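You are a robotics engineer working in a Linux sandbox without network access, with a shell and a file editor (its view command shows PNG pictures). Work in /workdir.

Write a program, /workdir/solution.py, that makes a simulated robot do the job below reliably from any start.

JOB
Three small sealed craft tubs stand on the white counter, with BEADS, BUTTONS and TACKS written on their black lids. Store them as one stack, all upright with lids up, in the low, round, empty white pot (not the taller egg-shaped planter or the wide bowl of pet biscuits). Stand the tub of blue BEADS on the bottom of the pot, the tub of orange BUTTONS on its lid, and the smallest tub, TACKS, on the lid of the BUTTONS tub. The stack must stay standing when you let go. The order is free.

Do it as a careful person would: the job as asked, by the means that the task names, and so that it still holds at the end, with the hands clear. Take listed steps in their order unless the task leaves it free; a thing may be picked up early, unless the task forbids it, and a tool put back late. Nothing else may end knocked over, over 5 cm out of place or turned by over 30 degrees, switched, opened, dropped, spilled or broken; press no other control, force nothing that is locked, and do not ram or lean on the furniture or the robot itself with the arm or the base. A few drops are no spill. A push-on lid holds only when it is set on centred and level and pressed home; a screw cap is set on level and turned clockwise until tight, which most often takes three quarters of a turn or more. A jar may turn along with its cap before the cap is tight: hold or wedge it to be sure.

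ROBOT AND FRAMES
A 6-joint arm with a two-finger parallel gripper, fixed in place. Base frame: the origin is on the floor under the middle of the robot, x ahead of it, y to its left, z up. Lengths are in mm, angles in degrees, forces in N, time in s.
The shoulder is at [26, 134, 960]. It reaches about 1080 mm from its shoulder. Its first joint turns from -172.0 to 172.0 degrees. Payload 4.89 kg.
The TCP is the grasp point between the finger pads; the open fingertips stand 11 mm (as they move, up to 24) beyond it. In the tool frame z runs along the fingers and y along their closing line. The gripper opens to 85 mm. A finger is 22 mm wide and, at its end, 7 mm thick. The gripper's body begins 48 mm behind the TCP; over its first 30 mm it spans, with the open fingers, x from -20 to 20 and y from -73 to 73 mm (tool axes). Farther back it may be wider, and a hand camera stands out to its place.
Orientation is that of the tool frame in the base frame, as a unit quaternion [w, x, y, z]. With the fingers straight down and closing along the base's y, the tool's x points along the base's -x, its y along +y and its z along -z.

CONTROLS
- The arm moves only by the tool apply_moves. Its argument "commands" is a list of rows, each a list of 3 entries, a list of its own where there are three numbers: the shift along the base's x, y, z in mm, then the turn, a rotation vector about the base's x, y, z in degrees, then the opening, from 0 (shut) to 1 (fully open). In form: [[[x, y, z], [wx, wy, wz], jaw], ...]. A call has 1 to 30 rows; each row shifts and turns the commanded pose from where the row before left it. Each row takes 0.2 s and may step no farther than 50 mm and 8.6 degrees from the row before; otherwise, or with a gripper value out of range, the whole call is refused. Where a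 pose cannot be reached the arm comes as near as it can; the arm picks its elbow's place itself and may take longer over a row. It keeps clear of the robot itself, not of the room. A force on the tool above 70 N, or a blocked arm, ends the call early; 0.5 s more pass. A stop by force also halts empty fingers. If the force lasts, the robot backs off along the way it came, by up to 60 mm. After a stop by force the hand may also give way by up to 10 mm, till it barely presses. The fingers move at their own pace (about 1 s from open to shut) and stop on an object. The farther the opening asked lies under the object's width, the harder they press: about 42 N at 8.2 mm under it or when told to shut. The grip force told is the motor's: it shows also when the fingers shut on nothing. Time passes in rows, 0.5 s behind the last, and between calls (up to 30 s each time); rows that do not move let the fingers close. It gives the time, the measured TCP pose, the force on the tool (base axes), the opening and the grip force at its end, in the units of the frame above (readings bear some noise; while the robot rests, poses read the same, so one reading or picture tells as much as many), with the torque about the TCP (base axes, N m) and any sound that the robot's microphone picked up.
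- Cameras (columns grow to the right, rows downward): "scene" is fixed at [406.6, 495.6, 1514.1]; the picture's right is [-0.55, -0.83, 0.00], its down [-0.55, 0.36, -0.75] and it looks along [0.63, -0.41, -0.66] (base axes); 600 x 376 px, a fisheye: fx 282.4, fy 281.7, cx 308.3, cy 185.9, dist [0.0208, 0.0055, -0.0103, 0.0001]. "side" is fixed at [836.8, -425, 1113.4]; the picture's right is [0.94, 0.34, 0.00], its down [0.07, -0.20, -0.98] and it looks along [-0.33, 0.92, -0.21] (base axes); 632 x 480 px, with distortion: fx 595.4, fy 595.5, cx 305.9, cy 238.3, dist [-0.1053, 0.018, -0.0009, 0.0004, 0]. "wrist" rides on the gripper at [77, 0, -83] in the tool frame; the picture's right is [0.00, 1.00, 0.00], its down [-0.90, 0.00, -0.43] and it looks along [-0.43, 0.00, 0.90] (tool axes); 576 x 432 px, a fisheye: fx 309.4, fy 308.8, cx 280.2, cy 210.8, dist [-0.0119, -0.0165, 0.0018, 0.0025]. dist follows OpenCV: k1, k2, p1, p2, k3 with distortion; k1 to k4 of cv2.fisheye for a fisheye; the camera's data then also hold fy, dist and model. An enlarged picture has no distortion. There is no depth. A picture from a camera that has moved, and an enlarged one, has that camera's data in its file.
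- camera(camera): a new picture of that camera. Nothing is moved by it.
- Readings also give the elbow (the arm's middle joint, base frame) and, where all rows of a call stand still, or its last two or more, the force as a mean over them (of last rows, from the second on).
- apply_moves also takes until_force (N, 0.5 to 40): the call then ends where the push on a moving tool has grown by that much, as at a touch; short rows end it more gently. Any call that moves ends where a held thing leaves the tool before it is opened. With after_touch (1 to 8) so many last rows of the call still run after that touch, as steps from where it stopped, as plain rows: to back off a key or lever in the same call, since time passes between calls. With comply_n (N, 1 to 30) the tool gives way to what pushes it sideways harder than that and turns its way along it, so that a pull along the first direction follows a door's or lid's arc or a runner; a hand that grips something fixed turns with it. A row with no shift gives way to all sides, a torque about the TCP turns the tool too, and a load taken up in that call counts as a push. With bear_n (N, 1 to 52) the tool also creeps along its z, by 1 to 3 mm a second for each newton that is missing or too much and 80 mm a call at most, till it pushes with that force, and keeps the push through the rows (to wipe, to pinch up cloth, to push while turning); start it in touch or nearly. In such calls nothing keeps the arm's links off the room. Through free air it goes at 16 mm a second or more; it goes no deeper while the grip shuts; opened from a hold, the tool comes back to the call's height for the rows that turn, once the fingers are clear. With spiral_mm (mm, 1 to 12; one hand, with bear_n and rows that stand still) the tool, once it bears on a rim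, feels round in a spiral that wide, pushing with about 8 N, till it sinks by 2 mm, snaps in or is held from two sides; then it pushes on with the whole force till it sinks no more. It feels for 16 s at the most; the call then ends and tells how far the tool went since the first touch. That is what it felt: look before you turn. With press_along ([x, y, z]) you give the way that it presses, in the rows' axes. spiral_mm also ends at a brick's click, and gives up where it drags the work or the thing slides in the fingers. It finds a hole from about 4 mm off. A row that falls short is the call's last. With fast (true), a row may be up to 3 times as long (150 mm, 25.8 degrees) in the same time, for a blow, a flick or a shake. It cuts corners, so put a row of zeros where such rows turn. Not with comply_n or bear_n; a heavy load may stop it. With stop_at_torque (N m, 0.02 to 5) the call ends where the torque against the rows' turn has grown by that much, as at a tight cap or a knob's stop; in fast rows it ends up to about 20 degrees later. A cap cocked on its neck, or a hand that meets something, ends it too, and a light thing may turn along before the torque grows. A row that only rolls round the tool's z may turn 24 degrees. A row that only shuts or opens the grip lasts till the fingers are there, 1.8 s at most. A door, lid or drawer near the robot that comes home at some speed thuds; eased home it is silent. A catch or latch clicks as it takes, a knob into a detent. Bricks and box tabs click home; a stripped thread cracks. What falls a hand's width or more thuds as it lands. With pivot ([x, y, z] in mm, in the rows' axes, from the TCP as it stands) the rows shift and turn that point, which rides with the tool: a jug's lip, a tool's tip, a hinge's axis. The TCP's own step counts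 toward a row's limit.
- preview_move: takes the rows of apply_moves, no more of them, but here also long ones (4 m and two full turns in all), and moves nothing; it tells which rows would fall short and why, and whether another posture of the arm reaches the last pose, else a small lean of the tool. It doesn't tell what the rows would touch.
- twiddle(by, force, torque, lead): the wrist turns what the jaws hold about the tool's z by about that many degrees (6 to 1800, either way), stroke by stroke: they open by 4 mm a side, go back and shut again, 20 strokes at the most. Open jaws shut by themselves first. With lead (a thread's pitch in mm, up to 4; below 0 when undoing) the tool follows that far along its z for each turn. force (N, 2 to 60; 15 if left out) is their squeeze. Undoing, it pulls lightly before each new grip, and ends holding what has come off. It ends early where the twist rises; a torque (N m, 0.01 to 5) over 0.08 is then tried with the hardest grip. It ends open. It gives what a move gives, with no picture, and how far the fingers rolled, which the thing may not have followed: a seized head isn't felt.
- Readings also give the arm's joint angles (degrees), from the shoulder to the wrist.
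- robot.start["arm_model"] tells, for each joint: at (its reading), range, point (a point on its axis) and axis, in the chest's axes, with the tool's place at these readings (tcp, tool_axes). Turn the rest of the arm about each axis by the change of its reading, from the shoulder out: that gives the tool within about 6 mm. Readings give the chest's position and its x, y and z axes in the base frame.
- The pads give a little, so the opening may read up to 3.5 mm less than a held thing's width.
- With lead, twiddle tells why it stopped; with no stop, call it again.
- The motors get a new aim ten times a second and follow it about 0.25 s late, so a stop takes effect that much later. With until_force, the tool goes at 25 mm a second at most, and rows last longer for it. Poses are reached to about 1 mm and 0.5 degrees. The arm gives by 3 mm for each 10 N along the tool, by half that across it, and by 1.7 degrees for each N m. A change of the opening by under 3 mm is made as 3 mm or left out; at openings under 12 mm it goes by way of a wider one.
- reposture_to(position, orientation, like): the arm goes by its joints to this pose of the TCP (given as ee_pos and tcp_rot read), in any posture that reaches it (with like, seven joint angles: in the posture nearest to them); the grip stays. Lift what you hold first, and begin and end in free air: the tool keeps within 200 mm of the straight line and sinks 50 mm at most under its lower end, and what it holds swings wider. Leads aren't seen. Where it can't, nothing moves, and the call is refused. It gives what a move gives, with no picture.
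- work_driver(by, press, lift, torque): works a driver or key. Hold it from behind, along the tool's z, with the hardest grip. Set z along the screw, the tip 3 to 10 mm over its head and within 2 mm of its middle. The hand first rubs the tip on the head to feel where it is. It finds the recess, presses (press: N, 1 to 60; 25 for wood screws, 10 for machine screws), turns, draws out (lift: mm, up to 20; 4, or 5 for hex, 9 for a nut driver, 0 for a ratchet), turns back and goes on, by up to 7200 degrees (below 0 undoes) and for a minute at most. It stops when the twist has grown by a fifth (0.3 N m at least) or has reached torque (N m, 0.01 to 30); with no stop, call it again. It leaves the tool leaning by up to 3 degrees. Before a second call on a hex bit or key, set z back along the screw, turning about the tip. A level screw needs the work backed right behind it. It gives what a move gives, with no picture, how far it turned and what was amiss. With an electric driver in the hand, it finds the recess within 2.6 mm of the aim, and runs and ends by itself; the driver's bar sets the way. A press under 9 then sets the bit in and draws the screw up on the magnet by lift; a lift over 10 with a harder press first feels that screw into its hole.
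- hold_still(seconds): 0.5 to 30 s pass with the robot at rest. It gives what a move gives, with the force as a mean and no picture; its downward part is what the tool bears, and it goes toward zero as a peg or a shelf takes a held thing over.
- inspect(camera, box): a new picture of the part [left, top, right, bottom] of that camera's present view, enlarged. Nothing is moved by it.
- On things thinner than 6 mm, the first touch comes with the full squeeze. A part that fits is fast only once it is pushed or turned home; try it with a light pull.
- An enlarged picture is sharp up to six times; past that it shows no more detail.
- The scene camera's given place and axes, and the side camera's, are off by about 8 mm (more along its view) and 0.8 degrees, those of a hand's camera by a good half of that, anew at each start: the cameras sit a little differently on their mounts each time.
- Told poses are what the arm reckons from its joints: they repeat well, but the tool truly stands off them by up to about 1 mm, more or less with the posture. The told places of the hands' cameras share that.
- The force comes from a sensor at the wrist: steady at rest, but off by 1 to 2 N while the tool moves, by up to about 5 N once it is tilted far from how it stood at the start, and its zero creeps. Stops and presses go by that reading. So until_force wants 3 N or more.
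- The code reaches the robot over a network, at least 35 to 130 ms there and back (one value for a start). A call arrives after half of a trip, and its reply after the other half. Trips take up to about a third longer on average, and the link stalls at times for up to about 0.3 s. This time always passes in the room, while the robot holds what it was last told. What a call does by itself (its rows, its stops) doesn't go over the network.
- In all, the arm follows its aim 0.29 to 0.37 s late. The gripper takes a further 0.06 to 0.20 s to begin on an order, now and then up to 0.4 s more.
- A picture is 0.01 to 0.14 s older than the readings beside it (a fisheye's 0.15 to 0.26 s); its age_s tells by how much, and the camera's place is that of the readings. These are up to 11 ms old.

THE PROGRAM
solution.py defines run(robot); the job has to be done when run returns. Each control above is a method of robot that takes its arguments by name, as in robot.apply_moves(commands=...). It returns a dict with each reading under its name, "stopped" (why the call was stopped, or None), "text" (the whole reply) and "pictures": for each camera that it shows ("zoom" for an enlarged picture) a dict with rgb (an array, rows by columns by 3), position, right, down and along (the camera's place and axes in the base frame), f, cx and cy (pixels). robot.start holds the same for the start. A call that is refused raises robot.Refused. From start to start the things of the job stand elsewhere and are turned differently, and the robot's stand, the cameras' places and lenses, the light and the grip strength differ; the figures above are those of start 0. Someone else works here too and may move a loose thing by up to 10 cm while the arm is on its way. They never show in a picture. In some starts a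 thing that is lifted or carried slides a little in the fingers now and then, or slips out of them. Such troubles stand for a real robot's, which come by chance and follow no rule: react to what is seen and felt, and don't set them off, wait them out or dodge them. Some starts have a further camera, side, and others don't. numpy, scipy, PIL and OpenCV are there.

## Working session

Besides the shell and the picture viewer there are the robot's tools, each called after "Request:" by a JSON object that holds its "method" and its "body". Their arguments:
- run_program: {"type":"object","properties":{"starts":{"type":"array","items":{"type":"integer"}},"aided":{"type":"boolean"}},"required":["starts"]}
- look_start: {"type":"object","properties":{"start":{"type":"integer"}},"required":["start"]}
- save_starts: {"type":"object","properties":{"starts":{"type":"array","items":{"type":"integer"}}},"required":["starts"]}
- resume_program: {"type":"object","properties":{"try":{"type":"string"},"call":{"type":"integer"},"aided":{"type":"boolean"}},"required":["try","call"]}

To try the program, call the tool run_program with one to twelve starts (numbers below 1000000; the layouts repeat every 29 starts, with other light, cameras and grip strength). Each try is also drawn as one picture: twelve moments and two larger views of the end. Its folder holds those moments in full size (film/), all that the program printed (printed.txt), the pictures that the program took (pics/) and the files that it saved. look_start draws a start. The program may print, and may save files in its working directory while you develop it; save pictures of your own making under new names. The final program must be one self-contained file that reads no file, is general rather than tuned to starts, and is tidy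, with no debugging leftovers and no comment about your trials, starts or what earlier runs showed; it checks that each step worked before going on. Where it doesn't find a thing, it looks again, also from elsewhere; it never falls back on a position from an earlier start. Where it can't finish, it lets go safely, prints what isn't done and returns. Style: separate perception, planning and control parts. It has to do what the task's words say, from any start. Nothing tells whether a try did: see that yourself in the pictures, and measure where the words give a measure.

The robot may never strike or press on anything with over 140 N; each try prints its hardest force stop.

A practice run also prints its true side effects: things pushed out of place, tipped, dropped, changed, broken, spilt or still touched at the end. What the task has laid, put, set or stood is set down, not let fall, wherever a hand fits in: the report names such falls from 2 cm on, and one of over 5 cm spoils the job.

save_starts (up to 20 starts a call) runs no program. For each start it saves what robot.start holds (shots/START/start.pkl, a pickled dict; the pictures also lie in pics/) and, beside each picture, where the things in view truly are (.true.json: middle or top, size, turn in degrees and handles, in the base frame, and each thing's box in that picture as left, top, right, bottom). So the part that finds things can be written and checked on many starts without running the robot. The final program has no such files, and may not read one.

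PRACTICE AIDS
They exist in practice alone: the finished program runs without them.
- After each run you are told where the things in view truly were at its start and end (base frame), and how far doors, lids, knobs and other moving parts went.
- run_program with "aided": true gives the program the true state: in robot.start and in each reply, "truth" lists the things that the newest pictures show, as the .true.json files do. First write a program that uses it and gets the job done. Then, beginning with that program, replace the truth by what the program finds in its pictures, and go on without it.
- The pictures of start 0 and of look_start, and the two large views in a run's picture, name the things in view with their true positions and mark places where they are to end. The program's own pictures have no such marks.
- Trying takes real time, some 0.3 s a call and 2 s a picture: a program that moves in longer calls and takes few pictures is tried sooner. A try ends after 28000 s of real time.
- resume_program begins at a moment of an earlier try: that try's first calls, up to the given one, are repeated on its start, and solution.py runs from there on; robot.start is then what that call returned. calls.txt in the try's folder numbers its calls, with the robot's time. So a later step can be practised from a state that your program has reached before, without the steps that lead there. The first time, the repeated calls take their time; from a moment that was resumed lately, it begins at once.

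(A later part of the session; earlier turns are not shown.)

Request:
{"method": "run_program", "body": {"starts": [110,111,112,113,114,115,116,117,118,119]}}

```text
start 110: the program ran to its end; ended at 196 s after 139 calls; force stops 0; side effects: none; picture: runs/023_start110/film.png
truly, at the start (base frame, mm): bead pot middle [740.0, 254.0, 800.0], turned -116.0 degrees; glazed pot top [477.0, 435.0, 775.0], turned -45.0 degrees; button pot middle [834.0, 418.0, 795.0], turned 170.0 degrees; tack pot middle [853.0, 319.0, 790.0], turned -160.0 degrees; bag of glass beads middle [848.0, 50.0, 820.0], turned -25.0 degrees; key fob middle [721.0, 120.0, 776.0], turned -65.0 degrees
truly, at the end (base frame, mm): bead pot middle [479.0, 433.0, 805.0], turned -90.0 degrees; glazed pot top [477.0, 435.0, 775.0], turned -45.0 degrees; button pot middle [478.0, 433.0, 860.0], turned -172.0 degrees; tack pot middle [478.0, 433.0, 905.0], turned -135.0 degrees; glazed pot middle [477.0, 435.0, 816.0], turned -45.0 degrees; round planter middle [654.0, 513.0, 845.0], turned -45.0 degrees; pet biscuit middle [336.0, 625.0, 780.0], turned -45.0 degrees; speckled bowl middle [311.0, 651.0, 809.0], turned -45.0 degrees; pet biscuit middle [285.0, 625.0, 780.0], turned -135.0 degrees; pet biscuit middle [311.0, 651.0, 780.0], turned -45.0 degrees; pet biscuit middle [336.0, 676.0, 780.0], turned 45.0 degrees; cookie middle [547.0, 770.0, 839.0], turned -45.0 degrees; cookie middle [607.0, 760.0, 839.0], turned 55.0 degrees; cookie box lid middle [611.0, 787.0, 877.0], turned to -0.0 degrees (shut 0.0, open 110.0); pet biscuit middle [286.0, 676.0, 780.0], turned 135.0 degrees; cookie middle [667.0, 751.0, 839.0], turned 155.0 degrees
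truly, parts that move: cookie box lid turns from 0 (shut) to 110 (open) degrees: -0 at the start, -0 to -0 on the way, -0 at the end; litter bin lid turns from 0 (shut) to 80 (open) degrees: -0 at the start, -0 to -0 on the way, -0 at the end; cookie box lid turns from 0 (shut) to 110 (open) degrees: -0 at the start, -0 to -0 on the way, -0 at the end; cookie box lid turns from 0 (shut) to 110 (open) degrees: -0 at the start, -0 to -0 on the way, -0 at the end
BEADS, BUTTONS and TACKS stand as one stack in the pot.

start 111: the program ran to its end; ended at 251 s after 171 calls; force stops 0; side effects: none; picture: runs/023_start111/film.png
truly, at the start (base frame, mm): bead pot middle [884.0, 437.0, 800.0], turned 153.0 degrees; glazed pot top [583.0, 394.0, 775.0], turned 141.0 degrees; button pot middle [744.0, 336.0, 795.0], turned 171.0 degrees; tack pot middle [865.0, 202.0, 790.0], turned -16.0 degrees; glazed pot middle [583.0, 394.0, 816.0], turned 141.0 degrees
truly, at the end (base frame, mm): bead pot middle [584.0, 393.0, 805.0], turned 167.0 degrees; button pot middle [583.0, 392.0, 860.0], turned 91.0 degrees; tack pot middle [583.0, 392.0, 905.0], turned 6.0 degrees; glazed pot middle [583.0, 394.0, 816.0], turned 141.0 degrees; round planter middle [725.0, 513.0, 845.0], turned -45.0 degrees; pet biscuit middle [407.0, 625.0, 780.0], turned -45.0 degrees; speckled bowl middle [382.0, 651.0, 809.0], turned -45.0 degrees; pet biscuit middle [356.0, 625.0, 780.0], turned -135.0 degrees; pet biscuit middle [382.0, 651.0, 780.0], turned -45.0 degrees; pet biscuit middle [407.0, 676.0, 780.0], turned 45.0 degrees; cookie middle [617.0, 770.0, 839.0], turned -45.0 degrees; cookie middle [678.0, 760.0, 839.0], turned 55.0 degrees
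truly, parts that move: cookie box lid turns from 0 (shut) to 110 (open) degrees: -0 at the start, -0 to -0 on the way, -0 at the end; litter bin lid turns from 0 (shut) to 80 (open) degrees: -0 at the start, -0 to -0 on the way, -0 at the end
Trying again: BEADS is not where it was.
BEADS, BUTTONS and TACKS stand as one stack in the pot.

start 112: the program ran to its end; ended at 245 s after 171 calls; force stops 0; side effects: none; picture: runs/023_start112/film.png
truly, at the start (base frame, mm): bead pot middle [829.0, 305.0, 800.0], turned 47.0 degrees; glazed pot top [551.0, 363.0, 775.0], turned -50.0 degrees; button pot middle [692.0, 246.0, 795.0], turned -96.0 degrees; tack pot middle [753.0, 425.0, 790.0], turned -40.0 degrees; speckled bowl middle [311.0, 651.0, 809.0], turned -45.0 degrees; pet biscuit middle [286.0, 625.0, 780.0], turned -135.0 degrees; pet biscuit middle [336.0, 625.0, 780.0], turned -45.0 degrees; pet biscuit middle [311.0, 651.0, 780.0], turned -45.0 degrees; glazed pot middle [551.0, 363.0, 816.0], turned -50.0 degrees; pet biscuit middle [286.0, 676.0, 780.0], turned 135.0 degrees; pet biscuit middle [337.0, 676.0, 780.0], turned 45.0 degrees; round planter middle [654.0, 513.0, 845.0], turned -45.0 degrees; tall tumbler middle [318.0, 820.0, 875.0], turned -45.0 degrees
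truly, at the end (base frame, mm): bead pot middle [551.0, 362.0, 805.0], turned 62.0 degrees; button pot middle [550.0, 361.0, 860.0], turned -80.0 degrees; tack pot middle [549.0, 361.0, 905.0], turned -34.0 degrees; glazed pot middle [551.0, 363.0, 816.0], turned -50.0 degrees; round planter middle [654.0, 513.0, 845.0], turned -45.0 degrees; key fob middle [721.0, 120.0, 776.0], turned -65.0 degrees
truly, parts that move: cookie box lid turns from 0 (shut) to 110 (open) degrees: -0 at the start, -0 to -0 on the way, -0 at the end; litter bin lid turns from 0 (shut) to 80 (open) degrees: -0 at the start, -0 to -0 on the way, -0 at the end; cookie box lid turns from 0 (shut) to 110 (open) degrees: -0 at the start, -0 to -0 on the way, -0 at the end; cookie box lid turns from 0 (shut) to 110 (open) degrees: -0 at the start, -0 to -0 on the way, -0 at the end
Trying again: TACKS is not where it was.
BEADS, BUTTONS and TACKS stand as one stack in the pot.

start 113: the program ran to its end; ended at 196 s after 139 calls; force stops 0; side effects: none; picture: runs/023_start113/film.png
truly, at the start (base frame, mm): bead pot middle [847.0, 520.0, 800.0], turned 52.0 degrees; glazed pot top [477.0, 435.0, 775.0], turned -45.0 degrees; button pot middle [704.0, 307.0, 795.0], turned 104.0 degrees; tack pot middle [831.0, 296.0, 790.0], turned 71.0 degrees; glazed pot middle [477.0, 435.0, 816.0], turned -45.0 degrees; speckled bowl middle [311.0, 651.0, 809.0], turned -45.0 degrees; pet biscuit middle [336.0, 625.0, 780.0], turned -45.0 degrees; pet biscuit middle [286.0, 625.0, 780.0], turned -135.0 degrees; pet biscuit middle [311.0, 651.0, 780.0], turned -45.0 degrees; pet biscuit middle [337.0, 676.0, 780.0], turned 45.0 degrees; pet biscuit middle [286.0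, 676.0, 780.0], turned 135.0 degrees; round planter middle [654.0, 513.0, 845.0], turned -45.0 degrees; tall tumbler middle [318.0, 820.0, 875.0], turned -45.0 degrees; cookie middle [547.0, 769.0, 839.0], turned -45.0 degrees
truly, at the end (base frame, mm): bead pot middle [478.0, 433.0, 805.0], turned 65.0 degrees; button pot middle [478.0, 432.0, 860.0], turned 124.0 degrees; tack pot middle [477.0, 432.0, 905.0], turned 95.0 degrees; glazed pot middle [477.0, 435.0, 816.0], turned -45.0 degrees; round planter middle [654.0, 513.0, 845.0], turned -45.0 degrees; pet biscuit middle [336.0, 625.0, 780.0], turned -45.0 degrees; speckled bowl middle [311.0, 651.0, 809.0], turned -45.0 degrees; pet biscuit middle [286.0, 625.0, 780.0], turned -135.0 degrees; pet biscuit middle [311.0, 651.0, 780.0], turned -45.0 degrees; pet biscuit middle [337.0, 676.0, 780.0], turned 45.0 degrees; cookie middle [547.0, 769.0, 839.0], turned -45.0 degrees; cookie middle [607.0, 760.0, 839.0], turned 55.0 degrees; cookie box lid middle [611.0, 787.0, 877.0], turned to -0.0 degrees (shut 0.0, open 110.0); pet biscuit middle [286.0, 676.0, 780.0], turned 135.0 degrees; cookie middle [667.0, 750.0, 839.0], turned 155.0 degrees
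truly, parts that move: cookie box lid turns from 0 (shut) to 110 (open) degrees: -0 at the start, -0 to -0 on the way, -0 at the end; remote down button slides from 0 (shut) to 3 (open) mm: -0 at the start, -0 to -0 on the way, -0 at the end; remote up button slides from 0 (shut) to 3 (open) mm: -0 at the start, -0 to -0 on the way, -0 at the end; litter bin lid turns from 0 (shut) to 80 (open) degrees: -0 at the start, -0 to -0 on the way, -0 at the end
BEADS, BUTTONS and TACKS stand as one stack in the pot.

start 114: the program ran to its end; ended at 201 s after 139 calls; force stops 0; side effects: none; picture: runs/023_start114/film.png
truly, at the start (base frame, mm): bead pot middle [879.0, 479.0, 800.0], turned 131.0 degrees; glazed pot top [510.0, 451.0, 775.0], turned 49.0 degrees; button pot middle [657.0, 274.0, 795.0], turned 3.0 degrees; tack pot middle [797.0, 295.0, 790.0], turned 107.0 degrees
truly, at the end (base frame, mm): bead pot middle [510.0, 450.0, 805.0], turned 147.0 degrees; button pot middle [509.0, 450.0, 860.0], turned 23.0 degrees; tack pot middle [509.0, 449.0, 905.0], turned 130.0 degrees; glazed pot middle [510.0, 451.0, 816.0], turned 49.0 degrees; round planter middle [689.0, 548.0, 845.0], turned -45.0 degrees; pet biscuit middle [372.0, 661.0, 780.0], turned -45.0 degrees; speckled bowl middle [346.0, 686.0, 809.0], turned -45.0 degrees; pet biscuit middle [321.0, 661.0, 780.0], turned -135.0 degrees; pet biscuit middle [346.0, 686.0, 780.0], turned -45.0 degrees; pet biscuit middle [372.0, 711.0, 780.0], turned 45.0 degrees; pet biscuit middle [321.0, 711.0, 780.0], turned 135.0 degrees; cookie middle [642.0, 795.0, 839.0], turned 55.0 degrees; cookie box lid middle [646.0, 823.0, 877.0], turned to -0.0 degrees (shut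 0.0, open 110.0)
truly, parts that move: cookie box lid turns from 0 (shut) to 110 (open) degrees: -0 at the start, -0 to -0 on the way, -0 at the end; litter bin lid turns from 0 (shut) to 80 (open) degrees: -0 at the start, -0 to -0 on the way, -0 at the end; litter bin clasp turns from 0 (shut) to 80 (open) degrees: -0 at the start, -0 to -0 on the way, -0 at the end
BEADS, BUTTONS and TACKS stand as one stack in the pot.

start 115: the program ran to its end; ended at 234 s after 168 calls; force stops 0; side effects: none; picture: runs/023_start115/film.png
truly, at the start (base frame, mm): bead pot middle [914.0, 519.0, 800.0], turned 159.0 degrees; glazed pot top [569.0, 384.0, 775.0], turned 115.0 degrees; button pot middle [877.0, 216.0, 795.0], turned 24.0 degrees; tack pot middle [865.0, 388.0, 790.0], turned -53.0 degrees; glazed pot middle [569.0, 384.0, 816.0], turned 115.0 degrees; key fob middle [792.0, 120.0, 776.0], turned -65.0 degrees; yellow basket middle [559.0, 233.0, 657.0], turned -57.0 degrees; round planter middle [725.0, 513.0, 845.0], turned -45.0 degrees
truly, at the end (base frame, mm): bead pot middle [570.0, 383.0, 805.0], turned 154.0 degrees; button pot middle [569.0, 382.0, 860.0], turned 46.0 degrees; tack pot middle [568.0, 382.0, 905.0], turned -41.0 degrees; glazed pot middle [569.0, 384.0, 816.0], turned 115.0 degrees; round planter middle [725.0, 513.0, 845.0], turned -45.0 degrees; pet biscuit middle [407.0, 625.0, 780.0], turned -45.0 degrees; speckled bowl middle [382.0, 651.0, 809.0], turned -45.0 degrees; pet biscuit middle [356.0, 625.0, 780.0], turned -135.0 degrees; pet biscuit middle [382.0, 651.0, 780.0], turned -45.0 degrees; pet biscuit middle [407.0, 676.0, 780.0], turned 45.0 degrees
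truly, parts that move: cookie box lid turns from 0 (shut) to 110 (open) degrees: -0 at the start, -0 to -0 on the way, -0 at the end; remote down button slides from 0 (shut) to 3 (open) mm: -0 at the start, -0 to -0 on the way, -0 at the end; remote up button slides from 0 (shut) to 3 (open) mm: -0 at the start, -0 to -0 on the way, -0 at the end; litter bin lid turns from 0 (shut) to 80 (open) degrees: -0 at the start, -0 to -0 on the way, -0 at the end; cookie box lid turns from 0 (shut) to 110 (open) degrees: -0 at the start, -0 to -0 on the way, -0 at the end; cookie box lid turns from 0 (shut) to 110 (open) degrees: -0 at the start, -0 to -0 on the way, -0 at the end
BEADS, BUTTONS and TACKS stand as one stack in the pot.

start 116: the program ran to its end; ended at 194 s after 139 calls; force stops 0; side effects: none; picture: runs/023_start116/film.png
truly, at the start (base frame, mm): bead pot middle [801.0, 503.0, 800.0], turned -114.0 degrees; glazed pot top [456.0, 436.0, 775.0], turned -145.0 degrees; button pot middle [626.0, 360.0, 795.0], turned 142.0 degrees; tack pot middle [747.0, 232.0, 790.0], turned 172.0 degrees; key fob middle [686.0, 156.0, 776.0], turned -65.0 degrees; bag of glass beads middle [813.0, 85.0, 820.0], turned -25.0 degrees; glazed pot middle [456.0, 436.0, 816.0], turned -145.0 degrees; yellow basket middle [452.0, 269.0, 657.0], turned -57.0 degrees
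truly, at the end (base frame, mm): bead pot middle [456.0, 436.0, 805.0], turned -99.0 degrees; glazed pot top [456.0, 436.0, 775.0], turned -145.0 degrees; button pot middle [456.0, 436.0, 860.0], turned 156.0 degrees; tack pot middle [455.0, 436.0, 905.0], turned -160.0 degrees; glazed pot middle [456.0, 436.0, 816.0], turned -145.0 degrees; round planter middle [619.0, 548.0, 845.0], turned -45.0 degrees; pet biscuit middle [301.0, 661.0, 780.0], turned -45.0 degrees; speckled bowl middle [275.0, 686.0, 809.0], turned -45.0 degrees; pet biscuit middle [250.0, 661.0, 780.0], turned -135.0 degrees; pet biscuit middle [275.0, 686.0, 780.0], turned -45.0 degrees; pet biscuit middle [301.0, 711.0, 780.0], turned 45.0 degrees; cookie middle [511.0, 805.0, 839.0], turned -45.0 degrees; cookie middle [571.0, 795.0, 839.0], turned 55.0 degrees
truly, parts that move: cookie box lid turns from 0 (shut) to 110 (open) degrees: -0 at the start, -0 to -0 on the way, -0 at the end; remote down button slides from 0 (shut) to 3 (open) mm: -0 at the start, -0 to -0 on the way, -0 at the end; litter bin lid turns from 0 (shut) to 80 (open) degrees: -0 at the start, -0 to -0 on the way, -0 at the end; cookie box lid turns from 0 (shut) to 110 (open) degrees: -0 at the start, -0 to -0 on the way, -0 at the end; cookie box lid turns from 0 (shut) to 110 (open) degrees: -0 at the start, -0 to -0 on the way, -0 at the end
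BEADS, BUTTONS and TACKS stand as one stack in the pot.

start 117: the program ran to its end; ended at 191 s after 139 calls; force stops 0; side effects: none; picture: runs/023_start117/film.png
truly, at the start (base frame, mm): bead pot middle [844.0, 231.0, 800.0], turned -67.0 degrees; button pot middle [788.0, 367.0, 795.0], turned -48.0 degrees; tack pot middle [899.0, 442.0, 790.0], turned 172.0 degrees
truly, at the end (base frame, mm): bead pot middle [549.0, 433.0, 805.0], turned -32.0 degrees; button pot middle [549.0, 433.0, 860.0], turned 17.0 degrees; tack pot middle [548.0, 432.0, 905.0], turned -174.0 degrees; glazed pot middle [548.0, 435.0, 816.0], turned -45.0 degrees; round planter middle [725.0, 513.0, 845.0], turned -45.0 degrees; pet biscuit middle [407.0, 625.0, 780.0], turned -45.0 degrees; speckled bowl middle [382.0, 651.0, 809.0], turned -45.0 degrees; pet biscuit middle [356.0, 625.0, 780.0], turned -135.0 degrees; pet biscuit middle [382.0, 651.0, 780.0], turned -45.0 degrees; pet biscuit middle [407.0, 676.0, 780.0], turned 45.0 degrees; cookie middle [617.0, 770.0, 839.0], turned -45.0 degrees; cookie middle [678.0, 760.0, 839.0], turned 55.0 degrees; cookie box lid middle [682.0, 787.0, 877.0], turned to -0.0 degrees (shut 0.0, open 110.0); pet biscuit middle [356.0, 676.0, 780.0], turned 135.0 degrees; cookie middle [738.0, 751.0, 839.0], turned 155.0 degrees
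truly, parts that move: litter bin lid turns from 0 (shut) to 80 (open) degrees: -0 at the start, -0 to -0 on the way, -0 at the end; cookie box lid turns from 0 (shut) to 110 (open) degrees: -0 at the start, -0 to -0 on the way, -0 at the end; remote down button slides from 0 (shut) to 3 (open) mm: -0 at the start, -0 to -0 on the way, -0 at the end
BEADS, BUTTONS and TACKS stand as one stack in the pot.

start 118: the program ran to its end; ended at 252 s after 171 calls; force stops 0; side effects: none; picture: runs/023_start118/film.png
truly, at the start (base frame, mm): bead pot middle [767.0, 329.0, 800.0], turned -160.0 degrees; button pot middle [677.0, 215.0, 795.0], turned 14.0 degrees; tack pot middle [993.0, 105.0, 790.0], turned -27.0 degrees; key fob middle [757.0, 85.0, 776.0], turned -65.0 degrees; bag of glass beads middle [884.0, 14.0, 820.0], turned -25.0 degrees; glazed pot middle [519.0, 361.0, 816.0], turned -59.0 degrees
truly, at the end (base frame, mm): bead pot middle [520.0, 360.0, 805.0], turned -117.0 degrees; button pot middle [520.0, 359.0, 860.0], turned 35.0 degrees; tack pot middle [520.0, 358.0, 905.0], turned 24.0 degrees; glazed pot middle [519.0, 361.0, 816.0], turned -59.0 degrees; round planter middle [689.0, 478.0, 845.0], turned -45.0 degrees; pet biscuit middle [372.0, 590.0, 780.0], turned -45.0 degrees; speckled bowl middle [346.0, 615.0, 809.0], turned -45.0 degrees; pet biscuit middle [321.0, 590.0, 780.0], turned -135.0 degrees; pet biscuit middle [346.0, 615.0, 780.0], turned -45.0 degrees; pet biscuit middle [372.0, 641.0, 780.0], turned 45.0 degrees; cookie middle [582.0, 734.0, 839.0], turned -45.0 degrees
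truly, parts that move: cookie box lid turns from 0 (shut) to 110 (open) degrees: -0 at the start, -0 to -0 on the way, -0 at the end; litter bin lid turns from 0 (shut) to 80 (open) degrees: -0 at the start, -0 to -0 on the way, -0 at the end; litter bin clasp turns from 0 (shut) to 80 (open) degrees: -0 at the start, -0 to -0 on the way, -0 at the end
Trying again: TACKS is not where it was.
BEADS, BUTTONS and TACKS stand as one stack in the pot.

start 119: the program ran to its end; ended at 193 s after 139 calls; force stops 0; side effects: none; picture: runs/023_start119/film.png
truly, at the start (base frame, mm): bead pot middle [827.0, 344.0, 800.0], turned 18.0 degrees; glazed pot top [546.0, 409.0, 775.0], turned 155.0 degrees; button pot middle [786.0, 246.0, 795.0], turned 92.0 degrees; tack pot middle [808.0, 440.0, 790.0], turned 114.0 degrees; glazed pot middle [546.0, 409.0, 816.0], turned 155.0 degrees
truly, at the end (base frame, mm): bead pot middle [547.0, 408.0, 805.0], turned 35.0 degrees; glazed pot top [546.0, 409.0, 775.0], turned 155.0 degrees; button pot middle [547.0, 408.0, 860.0], turned 113.0 degrees; tack pot middle [546.0, 408.0, 905.0], turned 64.0 degrees; glazed pot middle [546.0, 409.0, 816.0], turned 155.0 degrees; round planter middle [689.0, 548.0, 845.0], turned -45.0 degrees; pet biscuit middle [372.0, 661.0, 780.0], turned -45.0 degrees; speckled bowl middle [346.0, 686.0, 809.0], turned -45.0 degrees; key fob middle [757.0, 156.0, 776.0], turned -65.0 degrees
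truly, parts that move: cookie box lid turns from 0 (shut) to 110 (open) degrees: -0 at the start, -0 to -0 on the way, -0 at the end; litter bin lid turns from 0 (shut) to 80 (open) degrees: -0 at the start, -0 to -0 on the way, -0 at the end; cookie box lid turns from 0 (shut) to 110 (open) degrees: -0 at the start, -0 to -0 on the way, -0 at the end; cookie box lid turns from 0 (shut) to 110 (open) degrees: -0 at the start, -0 to -0 on the way, -0 at the end
BEADS, BUTTONS and TACKS stand as one stack in the pot.
```

```bash
cd /workdir; cmp solution.py runs/023_start119/solution.py && echo same; grep -n "open(\|pickle\|truth\|import os\|TODO" solution.py; grep -n "print(" solution.py; python - <<'E'
import cv2,glob,numpy as np
ims=[]
for d in sorted(glob.glob('runs/023_*')):
    im=cv2.imread(sorted(glob.glob(d+'/pics/*_wrist.png'))[-1])[0:300,138:438].copy()
    cv2.putText(im,d[-3:],(5,22),0,.7,(0,0,255),2); ims.append(im)
cv2.imwrite('pics/m.png',np.vstack([np.hstack(ims[:5]),np.hstack(ims[5:])]))
E
```

```text
same
1391:                print(f"Trying again: {trouble}.")
1409:        print("BEADS, BUTTONS and TACKS stand as one stack in the pot.")
1414:        print(f"Not done, or not confirmed: stacking {names} in the pot ({reason}).")
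```

View /workdir/pics/m.png

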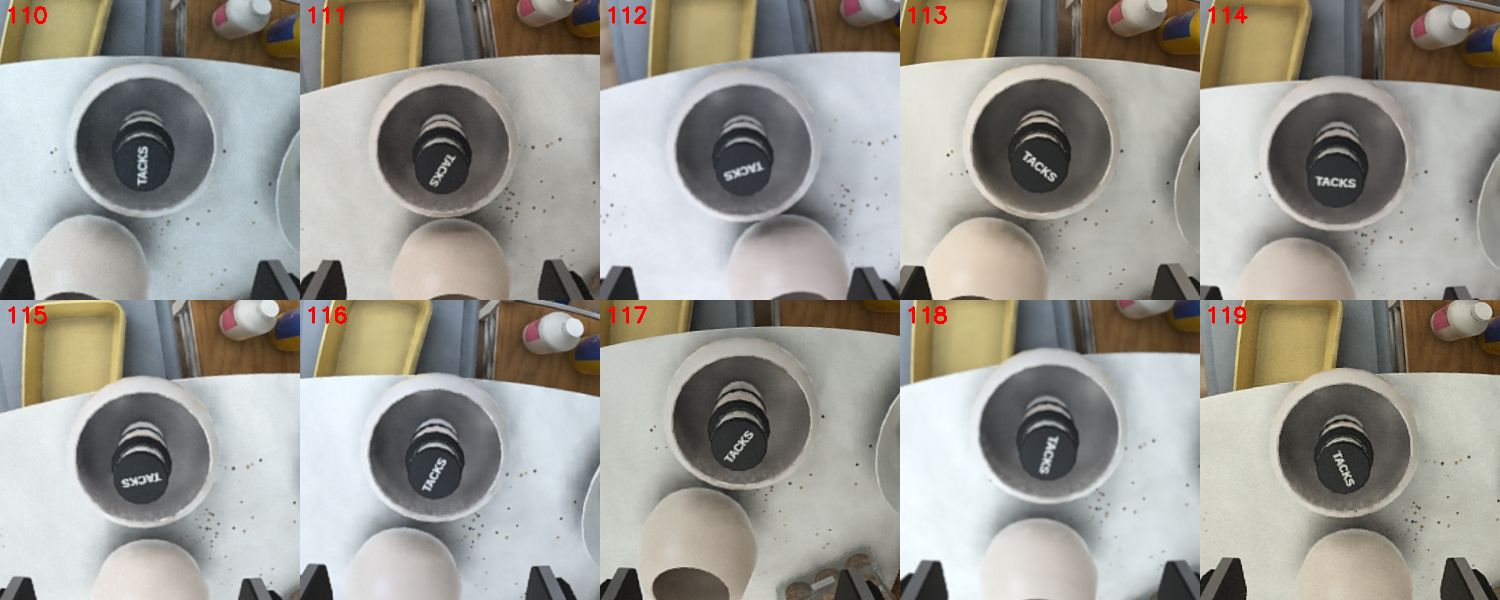

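Request:
{"method": "run_program", "body": {"starts": [120,121,122,123,124,125,126,127,128,129]}}

```text
start 120: the program ran to its end; ended at 328 s after 220 calls; force stops 0; side effects: none; picture: runs/024_start120/film.png
truly, at the start (base frame, mm): bead pot middle [654.0, 396.0, 800.0], turned 23.0 degrees; glazed pot top [512.0, 470.0, 775.0], turned -45.0 degrees; button pot middle [692.0, 220.0, 795.0], turned -50.0 degrees; tack pot middle [942.0, 445.0, 790.0], turned 110.0 degrees; key fob middle [757.0, 156.0, 776.0], turned -65.0 degrees; bag of glass beads middle [884.0, 85.0, 820.0], turned -25.0 degrees
truly, at the end (base frame, mm): bead pot middle [513.0, 469.0, 805.0], turned -29.0 degrees; button pot middle [513.0, 468.0, 860.0], turned 1.0 degrees; tack pot middle [513.0, 468.0, 905.0], turned 113.0 degrees; glazed pot middle [512.0, 470.0, 816.0], turned -45.0 degrees; round planter middle [689.0, 548.0, 845.0], turned -45.0 degrees; pet biscuit middle [372.0, 661.0, 780.0], turned -45.0 degrees; speckled bowl middle [346.0, 686.0, 809.0], turned -45.0 degrees; pet biscuit middle [321.0, 661.0, 780.0], turned -135.0 degrees; pet biscuit middle [346.0, 686.0, 780.0], turned -45.0 degrees; pet biscuit middle [372.0, 711.0, 780.0], turned 45.0 degrees; cookie middle [582.0, 805.0, 839.0], turned -45.0 degrees; cookie middle [642.0, 795.0, 839.0], turned 55.0 degrees; cookie box lid middle [646.0, 823.0, 877.0], turned to -0.0 degrees (shut 0.0, open 110.0); pet biscuit middle [321.0, 711.0, 780.0], turned 135.0 degrees; cookie middle [702.0, 786.0, 839.0], turned 155.0 degrees; cookie box middle [647.0, 824.0, 849.0], turned -9.0 degrees
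truly, parts that move: litter bin lid turns from 0 (shut) to 80 (open) degrees: -0 at the start, -0 to -0 on the way, -0 at the end; cookie box lid turns from 0 (shut) to 110 (open) degrees: -0 at the start, -0 to -0 on the way, -0 at the end; litter bin clasp turns from 0 (shut) to 80 (open) degrees: -0 at the start, -0 to -0 on the way, -0 at the end; remote down button slides from 0 (shut) to 3 (open) mm: -0 at the start, -0 to -0 on the way, -0 at the end
Trying again: BUTTONS slipped out of the fingers.
Trying again: TACKS slipped out of the fingers.
BEADS, BUTTONS and TACKS stand as one stack in the pot.

start 121: the program ran to its end; ended at 243 s after 176 calls; force stops 0; side effects: none; picture: runs/024_start121/film.png
truly, at the start (base frame, mm): bead pot middle [970.0, 125.0, 800.0], turned -48.0 degrees; glazed pot top [528.0, 362.0, 775.0], turned -126.0 degrees; button pot middle [697.0, 171.0, 795.0], turned -118.0 degrees; tack pot middle [643.0, 258.0, 790.0], turned -92.0 degrees
truly, at the end (base frame, mm): bead pot middle [528.0, 360.0, 805.0], turned -23.0 degrees; glazed pot top [528.0, 362.0, 775.0], turned -126.0 degrees; button pot middle [528.0, 360.0, 860.0], turned -56.0 degrees; tack pot middle [527.0, 360.0, 905.0], turned -45.0 degrees; glazed pot middle [528.0, 362.0, 816.0], turned -126.0 degrees; round planter middle [689.0, 478.0, 845.0], turned -45.0 degrees; pet biscuit middle [372.0, 590.0, 780.0], turned -45.0 degrees; speckled bowl middle [346.0, 615.0, 809.0], turned -45.0 degrees; pet biscuit middle [321.0, 590.0, 780.0], turned -135.0 degrees; pet biscuit middle [346.0, 615.0, 780.0], turned -45.0 degrees; pet biscuit middle [372.0, 641.0, 780.0], turned 45.0 degrees; cookie middle [582.0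, 734.0, 839.0], turned -45.0 degrees
truly, parts that move: cookie box lid turns from 0 (shut) to 110 (open) degrees: -0 at the start, -0 to -0 on the way, -0 at the end; litter bin lid turns from 0 (shut) to 80 (open) degrees: -0 at the start, -0 to -0 on the way, -0 at the end; litter bin clasp turns from 0 (shut) to 80 (open) degrees: -0 at the start, -0 to -0 on the way, -0 at the end
Trying again: BEADS slipped out of the fingers.
BEADS, BUTTONS and TACKS stand as one stack in the pot.

start 122: the program ran to its end; ended at 199 s after 140 calls; force stops 0; side effects: none; picture: runs/024_start122/film.png
truly, at the start (base frame, mm): bead pot middle [753.0, 422.0, 800.0], turned 7.0 degrees; glazed pot top [494.0, 387.0, 775.0], turned 33.0 degrees; button pot middle [592.0, 235.0, 795.0], turned 142.0 degrees; tack pot middle [868.0, 319.0, 790.0], turned 151.0 degrees; glazed pot middle [494.0, 387.0, 816.0], turned 33.0 degrees; speckled bowl middle [311.0, 651.0, 809.0], turned -45.0 degrees; pet biscuit middle [336.0, 625.0, 780.0], turned -45.0 degrees; round planter middle [654.0, 513.0, 845.0], turned -45.0 degrees; pet biscuit middle [286.0, 625.0, 780.0], turned -135.0 degrees
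truly, at the end (base frame, mm): bead pot middle [496.0, 387.0, 805.0], turned -63.0 degrees; button pot middle [495.0, 386.0, 860.0], turned 160.0 degrees; tack pot middle [495.0, 386.0, 905.0], turned 171.0 degrees; glazed pot middle [494.0, 387.0, 816.0], turned 33.0 degrees; round planter middle [654.0, 513.0, 845.0], turned -45.0 degrees; pet biscuit middle [336.0, 625.0, 780.0], turned -45.0 degrees; speckled bowl middle [311.0, 651.0, 809.0], turned -45.0 degrees; pet biscuit middle [286.0, 625.0, 780.0], turned -135.0 degrees; pet biscuit middle [311.0, 651.0, 780.0], turned -45.0 degrees; pet biscuit middle [337.0, 676.0, 780.0], turned 45.0 degrees
truly, parts that move: cookie box lid turns from 0 (shut) to 110 (open) degrees: -0 at the start, -0 to -0 on the way, -0 at the end; litter bin lid turns from 0 (shut) to 80 (open) degrees: -0 at the start, -0 to -0 on the way, -0 at the end; litter bin clasp turns from 0 (shut) to 80 (open) degrees: -0 at the start, -0 to -0 on the way, -0 at the end
BEADS, BUTTONS and TACKS stand as one stack in the pot.

start 123: the program ran to its end; ended at 195 s after 140 calls; force stops 0; side effects: none; picture: runs/024_start123/film.png
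truly, at the start (base frame, mm): bead pot middle [733.0, 449.0, 800.0], turned 12.0 degrees; glazed pot top [448.0, 441.0, 775.0], turned 46.0 degrees; button pot middle [658.0, 256.0, 795.0], turned 71.0 degrees; tack pot middle [860.0, 382.0, 790.0], turned -16.0 degrees; glazed pot middle [448.0, 441.0, 816.0], turned 46.0 degrees; round planter middle [619.0, 548.0, 845.0], turned -45.0 degrees; key fob middle [686.0, 156.0, 776.0], turned -65.0 degrees
truly, at the end (base frame, mm): bead pot middle [449.0, 440.0, 805.0], turned -44.0 degrees; button pot middle [448.0, 439.0, 860.0], turned 96.0 degrees; tack pot middle [448.0, 439.0, 905.0], turned 9.0 degrees; glazed pot middle [448.0, 441.0, 816.0], turned 46.0 degrees; round planter middle [619.0, 548.0, 845.0], turned -45.0 degrees; pet biscuit middle [301.0, 661.0, 780.0], turned -45.0 degrees; speckled bowl middle [276.0, 686.0, 809.0], turned -45.0 degrees; pet biscuit middle [250.0, 661.0, 780.0], turned -135.0 degrees; pet biscuit middle [276.0, 686.0, 780.0], turned -45.0 degrees; pet biscuit middle [301.0, 711.0, 780.0], turned 45.0 degrees; cookie middle [512.0, 805.0, 839.0], turned -45.0 degrees; cookie middle [572.0, 795.0, 839.0], turned 55.0 degrees; pet biscuit middle [250.0, 711.0, 780.0], turned 135.0 degrees
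truly, parts that move: cookie box lid turns from 0 (shut) to 110 (open) degrees: -0 at the start, -0 to -0 on the way, -0 at the end; litter bin lid turns from 0 (shut) to 80 (open) degrees: -0 at the start, -0 to -0 on the way, -0 at the end
BEADS, BUTTONS and TACKS stand as one stack in the pot.

start 124: the program ran to its end; ended at 203 s after 139 calls; force stops 0; side effects: none; picture: runs/024_start124/film.png
truly, at the start (base frame, mm): bead pot middle [510.0, -415.0, 800.0], turned -128.0 degrees; glazed pot top [682.0, -159.0, 775.0], turned -135.0 degrees; button pot middle [540.0, -268.0, 795.0], turned -126.0 degrees; tack pot middle [698.0, -566.0, 790.0], turned -36.0 degrees; bag of glass beads middle [297.0, -530.0, 820.0], turned -115.0 degrees; key fob middle [368.0, -403.0, 776.0], turned -155.0 degrees; paper towel roll middle [509.0, -735.0, 918.0], turned -135.0 degrees; paper towel stand middle [509.0, -735.0, 950.0], turned -95.0 degrees; torch middle [251.0, -711.0, 792.0], turned -73.0 degrees
truly, at the end (base frame, mm): bead pot middle [682.0, -159.0, 805.0], turned -99.0 degrees; glazed pot top [682.0, -159.0, 775.0], turned -135.0 degrees; button pot middle [682.0, -159.0, 860.0], turned -111.0 degrees; tack pot middle [681.0, -159.0, 905.0], turned 21.0 degrees; glazed pot middle [682.0, -159.0, 816.0], turned -135.0 degrees; round planter middle [760.0, -336.0, 845.0], turned -135.0 degrees; pet biscuit middle [873.0, -18.0, 780.0], turned -135.0 degrees; speckled bowl middle [898.0, 7.0, 809.0], turned -135.0 degrees; pet biscuit middle [873.0, 33.0, 780.0], turned 135.0 degrees; pet biscuit middle [898.0, 7.0, 780.0], turned -135.0 degrees; pet biscuit middle [923.0, -18.0, 780.0], turned -45.0 degrees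; cookie middle [1017.0, -228.0, 839.0], turned -135.0 degrees; cookie middle [1007.0, -289.0, 839.0], turned -35.0 degrees; cookie box lid middle [1035.0, -293.0, 877.0], turned to -0.0 degrees (shut 0.0, open 110.0); pet biscuit middle [923.0, 33.0, 780.0], turned 45.0 degrees; cookie middle [998.0, -349.0, 839.0], turned 65.0 degrees
truly, parts that move: cookie box lid turns from 0 (shut) to 110 (open) degrees: -0 at the start, -0 to -0 on the way, -0 at the end; litter bin lid turns from 0 (shut) to 80 (open) degrees: -0 at the start, -0 to -0 on the way, -0 at the end; litter bin clasp turns from 0 (shut) to 80 (open) degrees: -0 at the start, -0 to -0 on the way, -0 at the end; remote up button slides from 0 (shut) to 3 (open) mm: -0 at the start, -0 to -0 on the way, -0 at the end; remote down button slides from 0 (shut) to 3 (open) mm: -0 at the start, -0 to -0 on the way, -0 at the end
BEADS, BUTTONS and TACKS stand as one stack in the pot.

start 125: the program ran to its end; ended at 360 s after 248 calls; force stops 0; side effects: none; picture: runs/024_start125/film.png
truly, at the start (base frame, mm): bead pot middle [933.0, 339.0, 800.0], turned -92.0 degrees; glazed pot top [563.0, 329.0, 775.0], turned 128.0 degrees; button pot middle [703.0, 198.0, 795.0], turned 14.0 degrees; tack pot middle [769.0, 311.0, 790.0], turned -104.0 degrees; key fob middle [757.0, 85.0, 776.0], turned -65.0 degrees; glazed pot middle [563.0, 329.0, 816.0], turned 128.0 degrees
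truly, at the end (base frame, mm): bead pot middle [564.0, 329.0, 805.0], turned -111.0 degrees; glazed pot top [563.0, 329.0, 775.0], turned 128.0 degrees; button pot middle [563.0, 328.0, 860.0], turned 34.0 degrees; tack pot middle [561.0, 327.0, 905.0], turned -84.0 degrees; glazed pot middle [563.0, 329.0, 816.0], turned 128.0 degrees; round planter middle [689.0, 478.0, 845.0], turned -45.0 degrees; key fob middle [757.0, 85.0, 776.0], turned -65.0 degrees; pet biscuit middle [372.0, 590.0, 780.0], turned -45.0 degrees
truly, parts that move: cookie box lid turns from 0 (shut) to 110 (open) degrees: -0 at the start, -0 to -0 on the way, -0 at the end; litter bin lid turns from 0 (shut) to 80 (open) degrees: -0 at the start, -0 to -0 on the way, -0 at the end; litter bin clasp turns from 0 (shut) to 80 (open) degrees: -0 at the start, -0 to -0 on the way, -0 at the end
Trying again: BEADS slipped out of the fingers.
Trying again: BEADS slipped out of the fingers.
Trying again: TACKS is not where it was.
BEADS, BUTTONS and TACKS stand as one stack in the pot.

start 126: the program ran to its end; ended at 246 s after 171 calls; force stops 0; side effects: none; picture: runs/024_start126/film.png
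truly, at the start (base frame, mm): bead pot middle [949.0, 444.0, 800.0], turned -126.0 degrees; glazed pot top [548.0, 435.0, 775.0], turned -45.0 degrees; button pot middle [687.0, 363.0, 795.0], turned -92.0 degrees; tack pot middle [1032.0, 98.0, 790.0], turned -100.0 degrees; glazed pot middle [548.0, 435.0, 816.0], turned -45.0 degrees; round planter middle [725.0, 513.0, 845.0], turned -45.0 degrees; yellow basket middle [559.0, 233.0, 657.0], turned -57.0 degrees
truly, at the end (base frame, mm): bead pot middle [548.0, 434.0, 805.0], turned -103.0 degrees; glazed pot top [548.0, 435.0, 775.0], turned -45.0 degrees; button pot middle [548.0, 433.0, 860.0], turned -171.0 degrees; tack pot middle [547.0, 433.0, 905.0], turned -55.0 degrees; glazed pot middle [548.0, 435.0, 816.0], turned -45.0 degrees; round planter middle [725.0, 513.0, 845.0], turned -45.0 degrees; pet biscuit middle [407.0, 625.0, 780.0], turned -45.0 degrees; speckled bowl middle [382.0, 651.0, 809.0], turned -45.0 degrees; pet biscuit middle [356.0, 625.0, 780.0], turned -135.0 degrees; pet biscuit middle [382.0, 651.0, 780.0], turned -45.0 degrees; pet biscuit middle [407.0, 676.0, 780.0], turned 45.0 degrees; cookie middle [618.0, 769.0, 839.0], turned -45.0 degrees; cookie middle [678.0, 760.0, 839.0], turned 55.0 degrees; pet biscuit middle [357.0, 676.0, 780.0], turned 135.0 degrees; cookie box lid middle [682.0, 787.0, 877.0], turned to -0.0 degrees (shut 0.0, open 110.0); cookie middle [738.0, 750.0, 839.0], turned 155.0 degrees
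truly, parts that move: cookie box lid turns from 0 (shut) to 110 (open) degrees: -0 at the start, -0 to -0 on the way, -0 at the end; litter bin lid turns from 0 (shut) to 80 (open) degrees: -0 at the start, -0 to -0 on the way, -0 at the end
Trying again: BEADS is not where it was.
BEADS, BUTTONS and TACKS stand as one stack in the pot.

start 127: the program ran to its end; ended at 183 s after 139 calls; force stops 0; side effects: none; picture: runs/024_start127/film.png
truly, at the start (base frame, mm): bead pot middle [861.0, 416.0, 800.0], turned 168.0 degrees; glazed pot top [619.0, 357.0, 775.0], turned 137.0 degrees; button pot middle [725.0, 190.0, 795.0], turned 154.0 degrees; tack pot middle [1032.0, 83.0, 790.0], turned -123.0 degrees; speckled bowl middle [382.0, 651.0, 809.0], turned -45.0 degrees; pet biscuit middle [356.0, 625.0, 780.0], turned -135.0 degrees; pet biscuit middle [407.0, 625.0, 780.0], turned -45.0 degrees; pet biscuit middle [382.0, 651.0, 780.0], turned -45.0 degrees; glazed pot middle [619.0, 357.0, 816.0], turned 137.0 degrees; pet biscuit middle [357.0, 676.0, 780.0], turned 135.0 degrees; pet biscuit middle [407.0, 676.0, 780.0], turned 45.0 degrees
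truly, at the end (base frame, mm): bead pot middle [619.0, 356.0, 805.0], turned -177.0 degrees; glazed pot top [619.0, 357.0, 775.0], turned 137.0 degrees; button pot middle [619.0, 355.0, 860.0], turned 179.0 degrees; tack pot middle [618.0, 354.0, 905.0], turned -85.0 degrees; glazed pot middle [619.0, 357.0, 816.0], turned 137.0 degrees; round planter middle [725.0, 513.0, 845.0], turned -45.0 degrees; key fob middle [792.0, 120.0, 776.0], turned -65.0 degrees
truly, parts that move: cookie box lid turns from 0 (shut) to 110 (open) degrees: -0 at the start, -0 to -0 on the way, -0 at the end; litter bin lid turns from 0 (shut) to 80 (open) degrees: -0 at the start, -0 to -0 on the way, -0 at the end; litter bin clasp turns from 0 (shut) to 80 (open) degrees: -0 at the start, -0 to -0 on the way, -0 at the end
BEADS, BUTTONS and TACKS stand as one stack in the pot.

start 128: the program ran to its end; ended at 194 s after 139 calls; force stops 0; side effects: none; picture: runs/024_start128/film.png
truly, at the start (base frame, mm): bead pot middle [843.0, 313.0, 800.0], turned 178.0 degrees; glazed pot top [563.0, 400.0, 775.0], turned -121.0 degrees; button pot middle [680.0, 267.0, 795.0], turned 134.0 degrees; tack pot middle [800.0, 212.0, 790.0], turned 4.0 degrees; glazed pot middle [563.0, 400.0, 816.0], turned -121.0 degrees; key fob middle [792.0, 120.0, 776.0], turned -65.0 degrees; yellow basket middle [559.0, 233.0, 657.0], turned -57.0 degrees; round planter middle [725.0, 513.0, 845.0], turned -45.0 degrees; bag of glass beads middle [919.0, 49.0, 820.0], turned -25.0 degrees
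truly, at the end (base frame, mm): bead pot middle [564.0, 399.0, 805.0], turned -166.0 degrees; button pot middle [563.0, 398.0, 860.0], turned 148.0 degrees; tack pot middle [563.0, 398.0, 905.0], turned -3.0 degrees; glazed pot middle [563.0, 400.0, 816.0], turned -121.0 degrees; round planter middle [725.0, 513.0, 845.0], turned -45.0 degrees; pet biscuit middle [407.0, 625.0, 780.0], turned -45.0 degrees; speckled bowl middle [382.0, 651.0, 809.0], turned -45.0 degrees; pet biscuit middle [356.0, 625.0, 780.0], turned -135.0 degrees; pet biscuit middle [382.0, 651.0, 780.0], turned -45.0 degrees; pet biscuit middle [407.0, 676.0, 780.0], turned 45.0 degrees; cookie middle [618.0, 769.0, 839.0], turned -45.0 degrees; cookie middle [678.0, 760.0, 839.0], turned 55.0 degrees
truly, parts that move: cookie box lid turns from 0 (shut) to 110 (open) degrees: -0 at the start, -0 to -0 on the way, -0 at the end; litter bin lid turns from 0 (shut) to 80 (open) degrees: -0 at the start, -0 to -0 on the way, -0 at the end; cookie box lid turns from 0 (shut) to 110 (open) degrees: -0 at the start, -0 to -0 on the way, -0 at the end; cookie box lid turns from 0 (shut) to 110 (open) degrees: -0 at the start, -0 to -0 on the way, -0 at the end; litter bin clasp turns from 0 (shut) to 80 (open) degrees: -0 at the start, -0 to -0 on the way, -0 at the end
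BEADS, BUTTONS and TACKS stand as one stack in the pot.

start 129: the program ran to its end; ended at 189 s after 139 calls; force stops 0; side effects: none; picture: runs/024_start129/film.png
truly, at the start (base frame, mm): bead pot middle [737.0, 359.0, 800.0], turned -18.0 degrees; button pot middle [684.0, 284.0, 795.0], turned -21.0 degrees; tack pot middle [830.0, 460.0, 790.0], turned -134.0 degrees; speckled bowl middle [346.0, 686.0, 809.0], turned -45.0 degrees; pet biscuit middle [321.0, 661.0, 780.0], turned -135.0 degrees; pet biscuit middle [372.0, 661.0, 780.0], turned -45.0 degrees; pet biscuit middle [346.0, 686.0, 780.0], turned -45.0 degrees; pet biscuit middle [321.0, 711.0, 780.0], turned 135.0 degrees; glazed pot middle [513.0, 470.0, 816.0], turned -45.0 degrees; pet biscuit middle [372.0, 711.0, 780.0], turned 45.0 degrees
truly, at the end (base frame, mm): bead pot middle [514.0, 469.0, 805.0], turned 0.0 degrees; button pot middle [513.0, 469.0, 860.0], turned 1.0 degrees; tack pot middle [514.0, 468.0, 905.0], turned -109.0 degrees; glazed pot middle [513.0, 470.0, 816.0], turned -45.0 degrees; round planter middle [689.0, 548.0, 845.0], turned -45.0 degrees; pet biscuit middle [372.0, 661.0, 780.0], turned -45.0 degrees; speckled bowl middle [346.0, 686.0, 809.0], turned -45.0 degrees; pet biscuit middle [321.0, 661.0, 780.0], turned -135.0 degrees; pet biscuit middle [346.0, 686.0, 780.0], turned -45.0 degrees; pet biscuit middle [372.0, 711.0, 780.0], turned 45.0 degrees; cookie middle [582.0, 805.0, 839.0], turned -45.0 degrees; cookie middle [642.0, 795.0, 839.0], turned 55.0 degrees; cookie box lid middle [647.0, 822.0, 877.0], turned to -0.0 degrees (shut 0.0, open 110.0); pet biscuit middle [321.0, 711.0, 780.0], turned 135.0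 degrees; cookie middle [703.0, 786.0, 839.0], turned 155.0 degrees
truly, parts that move: cookie box lid turns from 0 (shut) to 110 (open) degrees: -0 at the start, -0 to -0 on the way, -0 at the end; litter bin lid turns from 0 (shut) to 80 (open) degrees: -0 at the start, -0 to -0 on the way, -0 at the end; litter bin clasp turns from 0 (shut) to 80 (open) degrees: -0 at the start, -0 to -0 on the way, -0 at the end
BEADS, BUTTONS and TACKS stand as one stack in the pot.
```

```bash
cd /workdir; cmp solution.py runs/024_start129/solution.py && echo same; grep -c "slipped" runs/02[34]_*/printed.txt | grep -v ":0"; grep -c "not where" runs/02[34]_*/printed.txt | grep -v ":0"; python - <<'E'
import cv2,glob,numpy as np
ims=[]
for d in sorted(glob.glob('runs/024_*')):
    im=cv2.imread(sorted(glob.glob(d+'/pics/*_wrist.png'))[-1])[0:300,138:438].copy()
    cv2.putText(im,d[-3:],(5,22),0,.7,(0,0,255),2); ims.append(im)
cv2.imwrite('pics/m.png',np.vstack([np.hstack(ims[:5]),np.hstack(ims[5:])]))
E
```

```text
same
runs/024_start120/printed.txt:2
runs/024_start121/printed.txt:1
runs/024_start125/printed.txt:2
runs/023_start111/printed.txt:1
runs/023_start112/printed.txt:1
runs/023_start118/printed.txt:1
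runs/024_start125/printed.txt:1
runs/024_start126/printed.txt:1
```

View /workdir/pics/m.png

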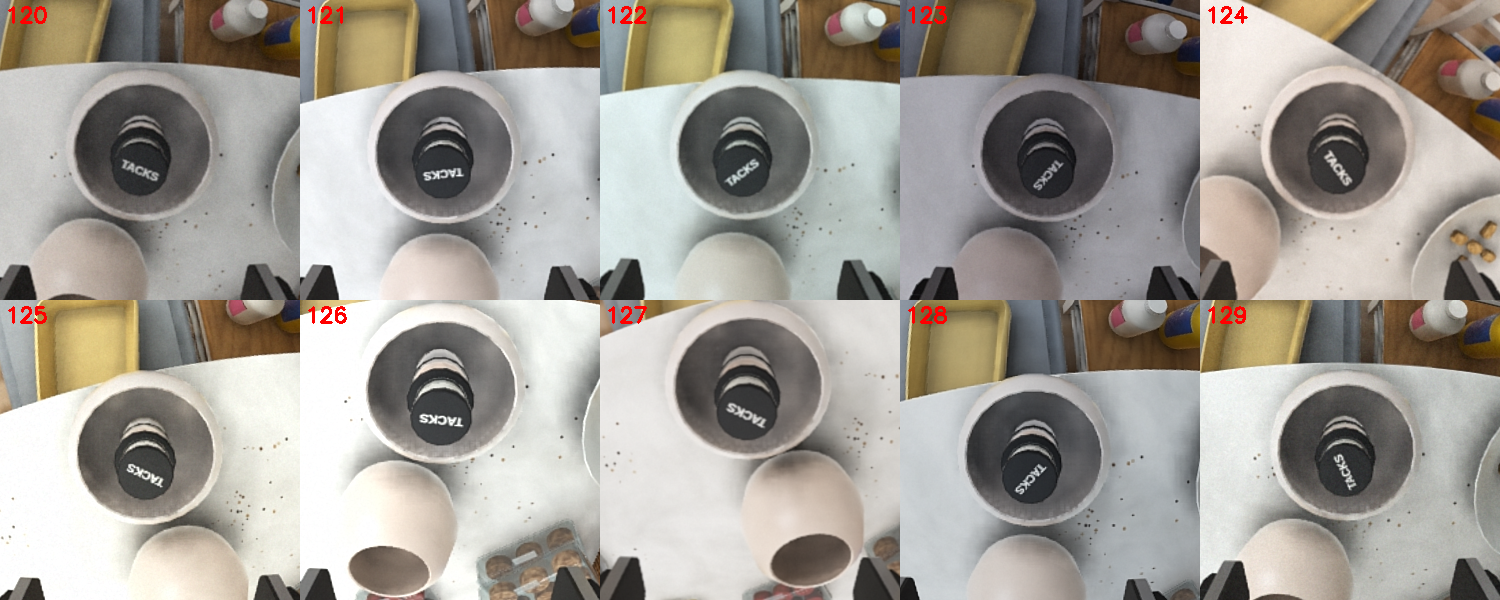

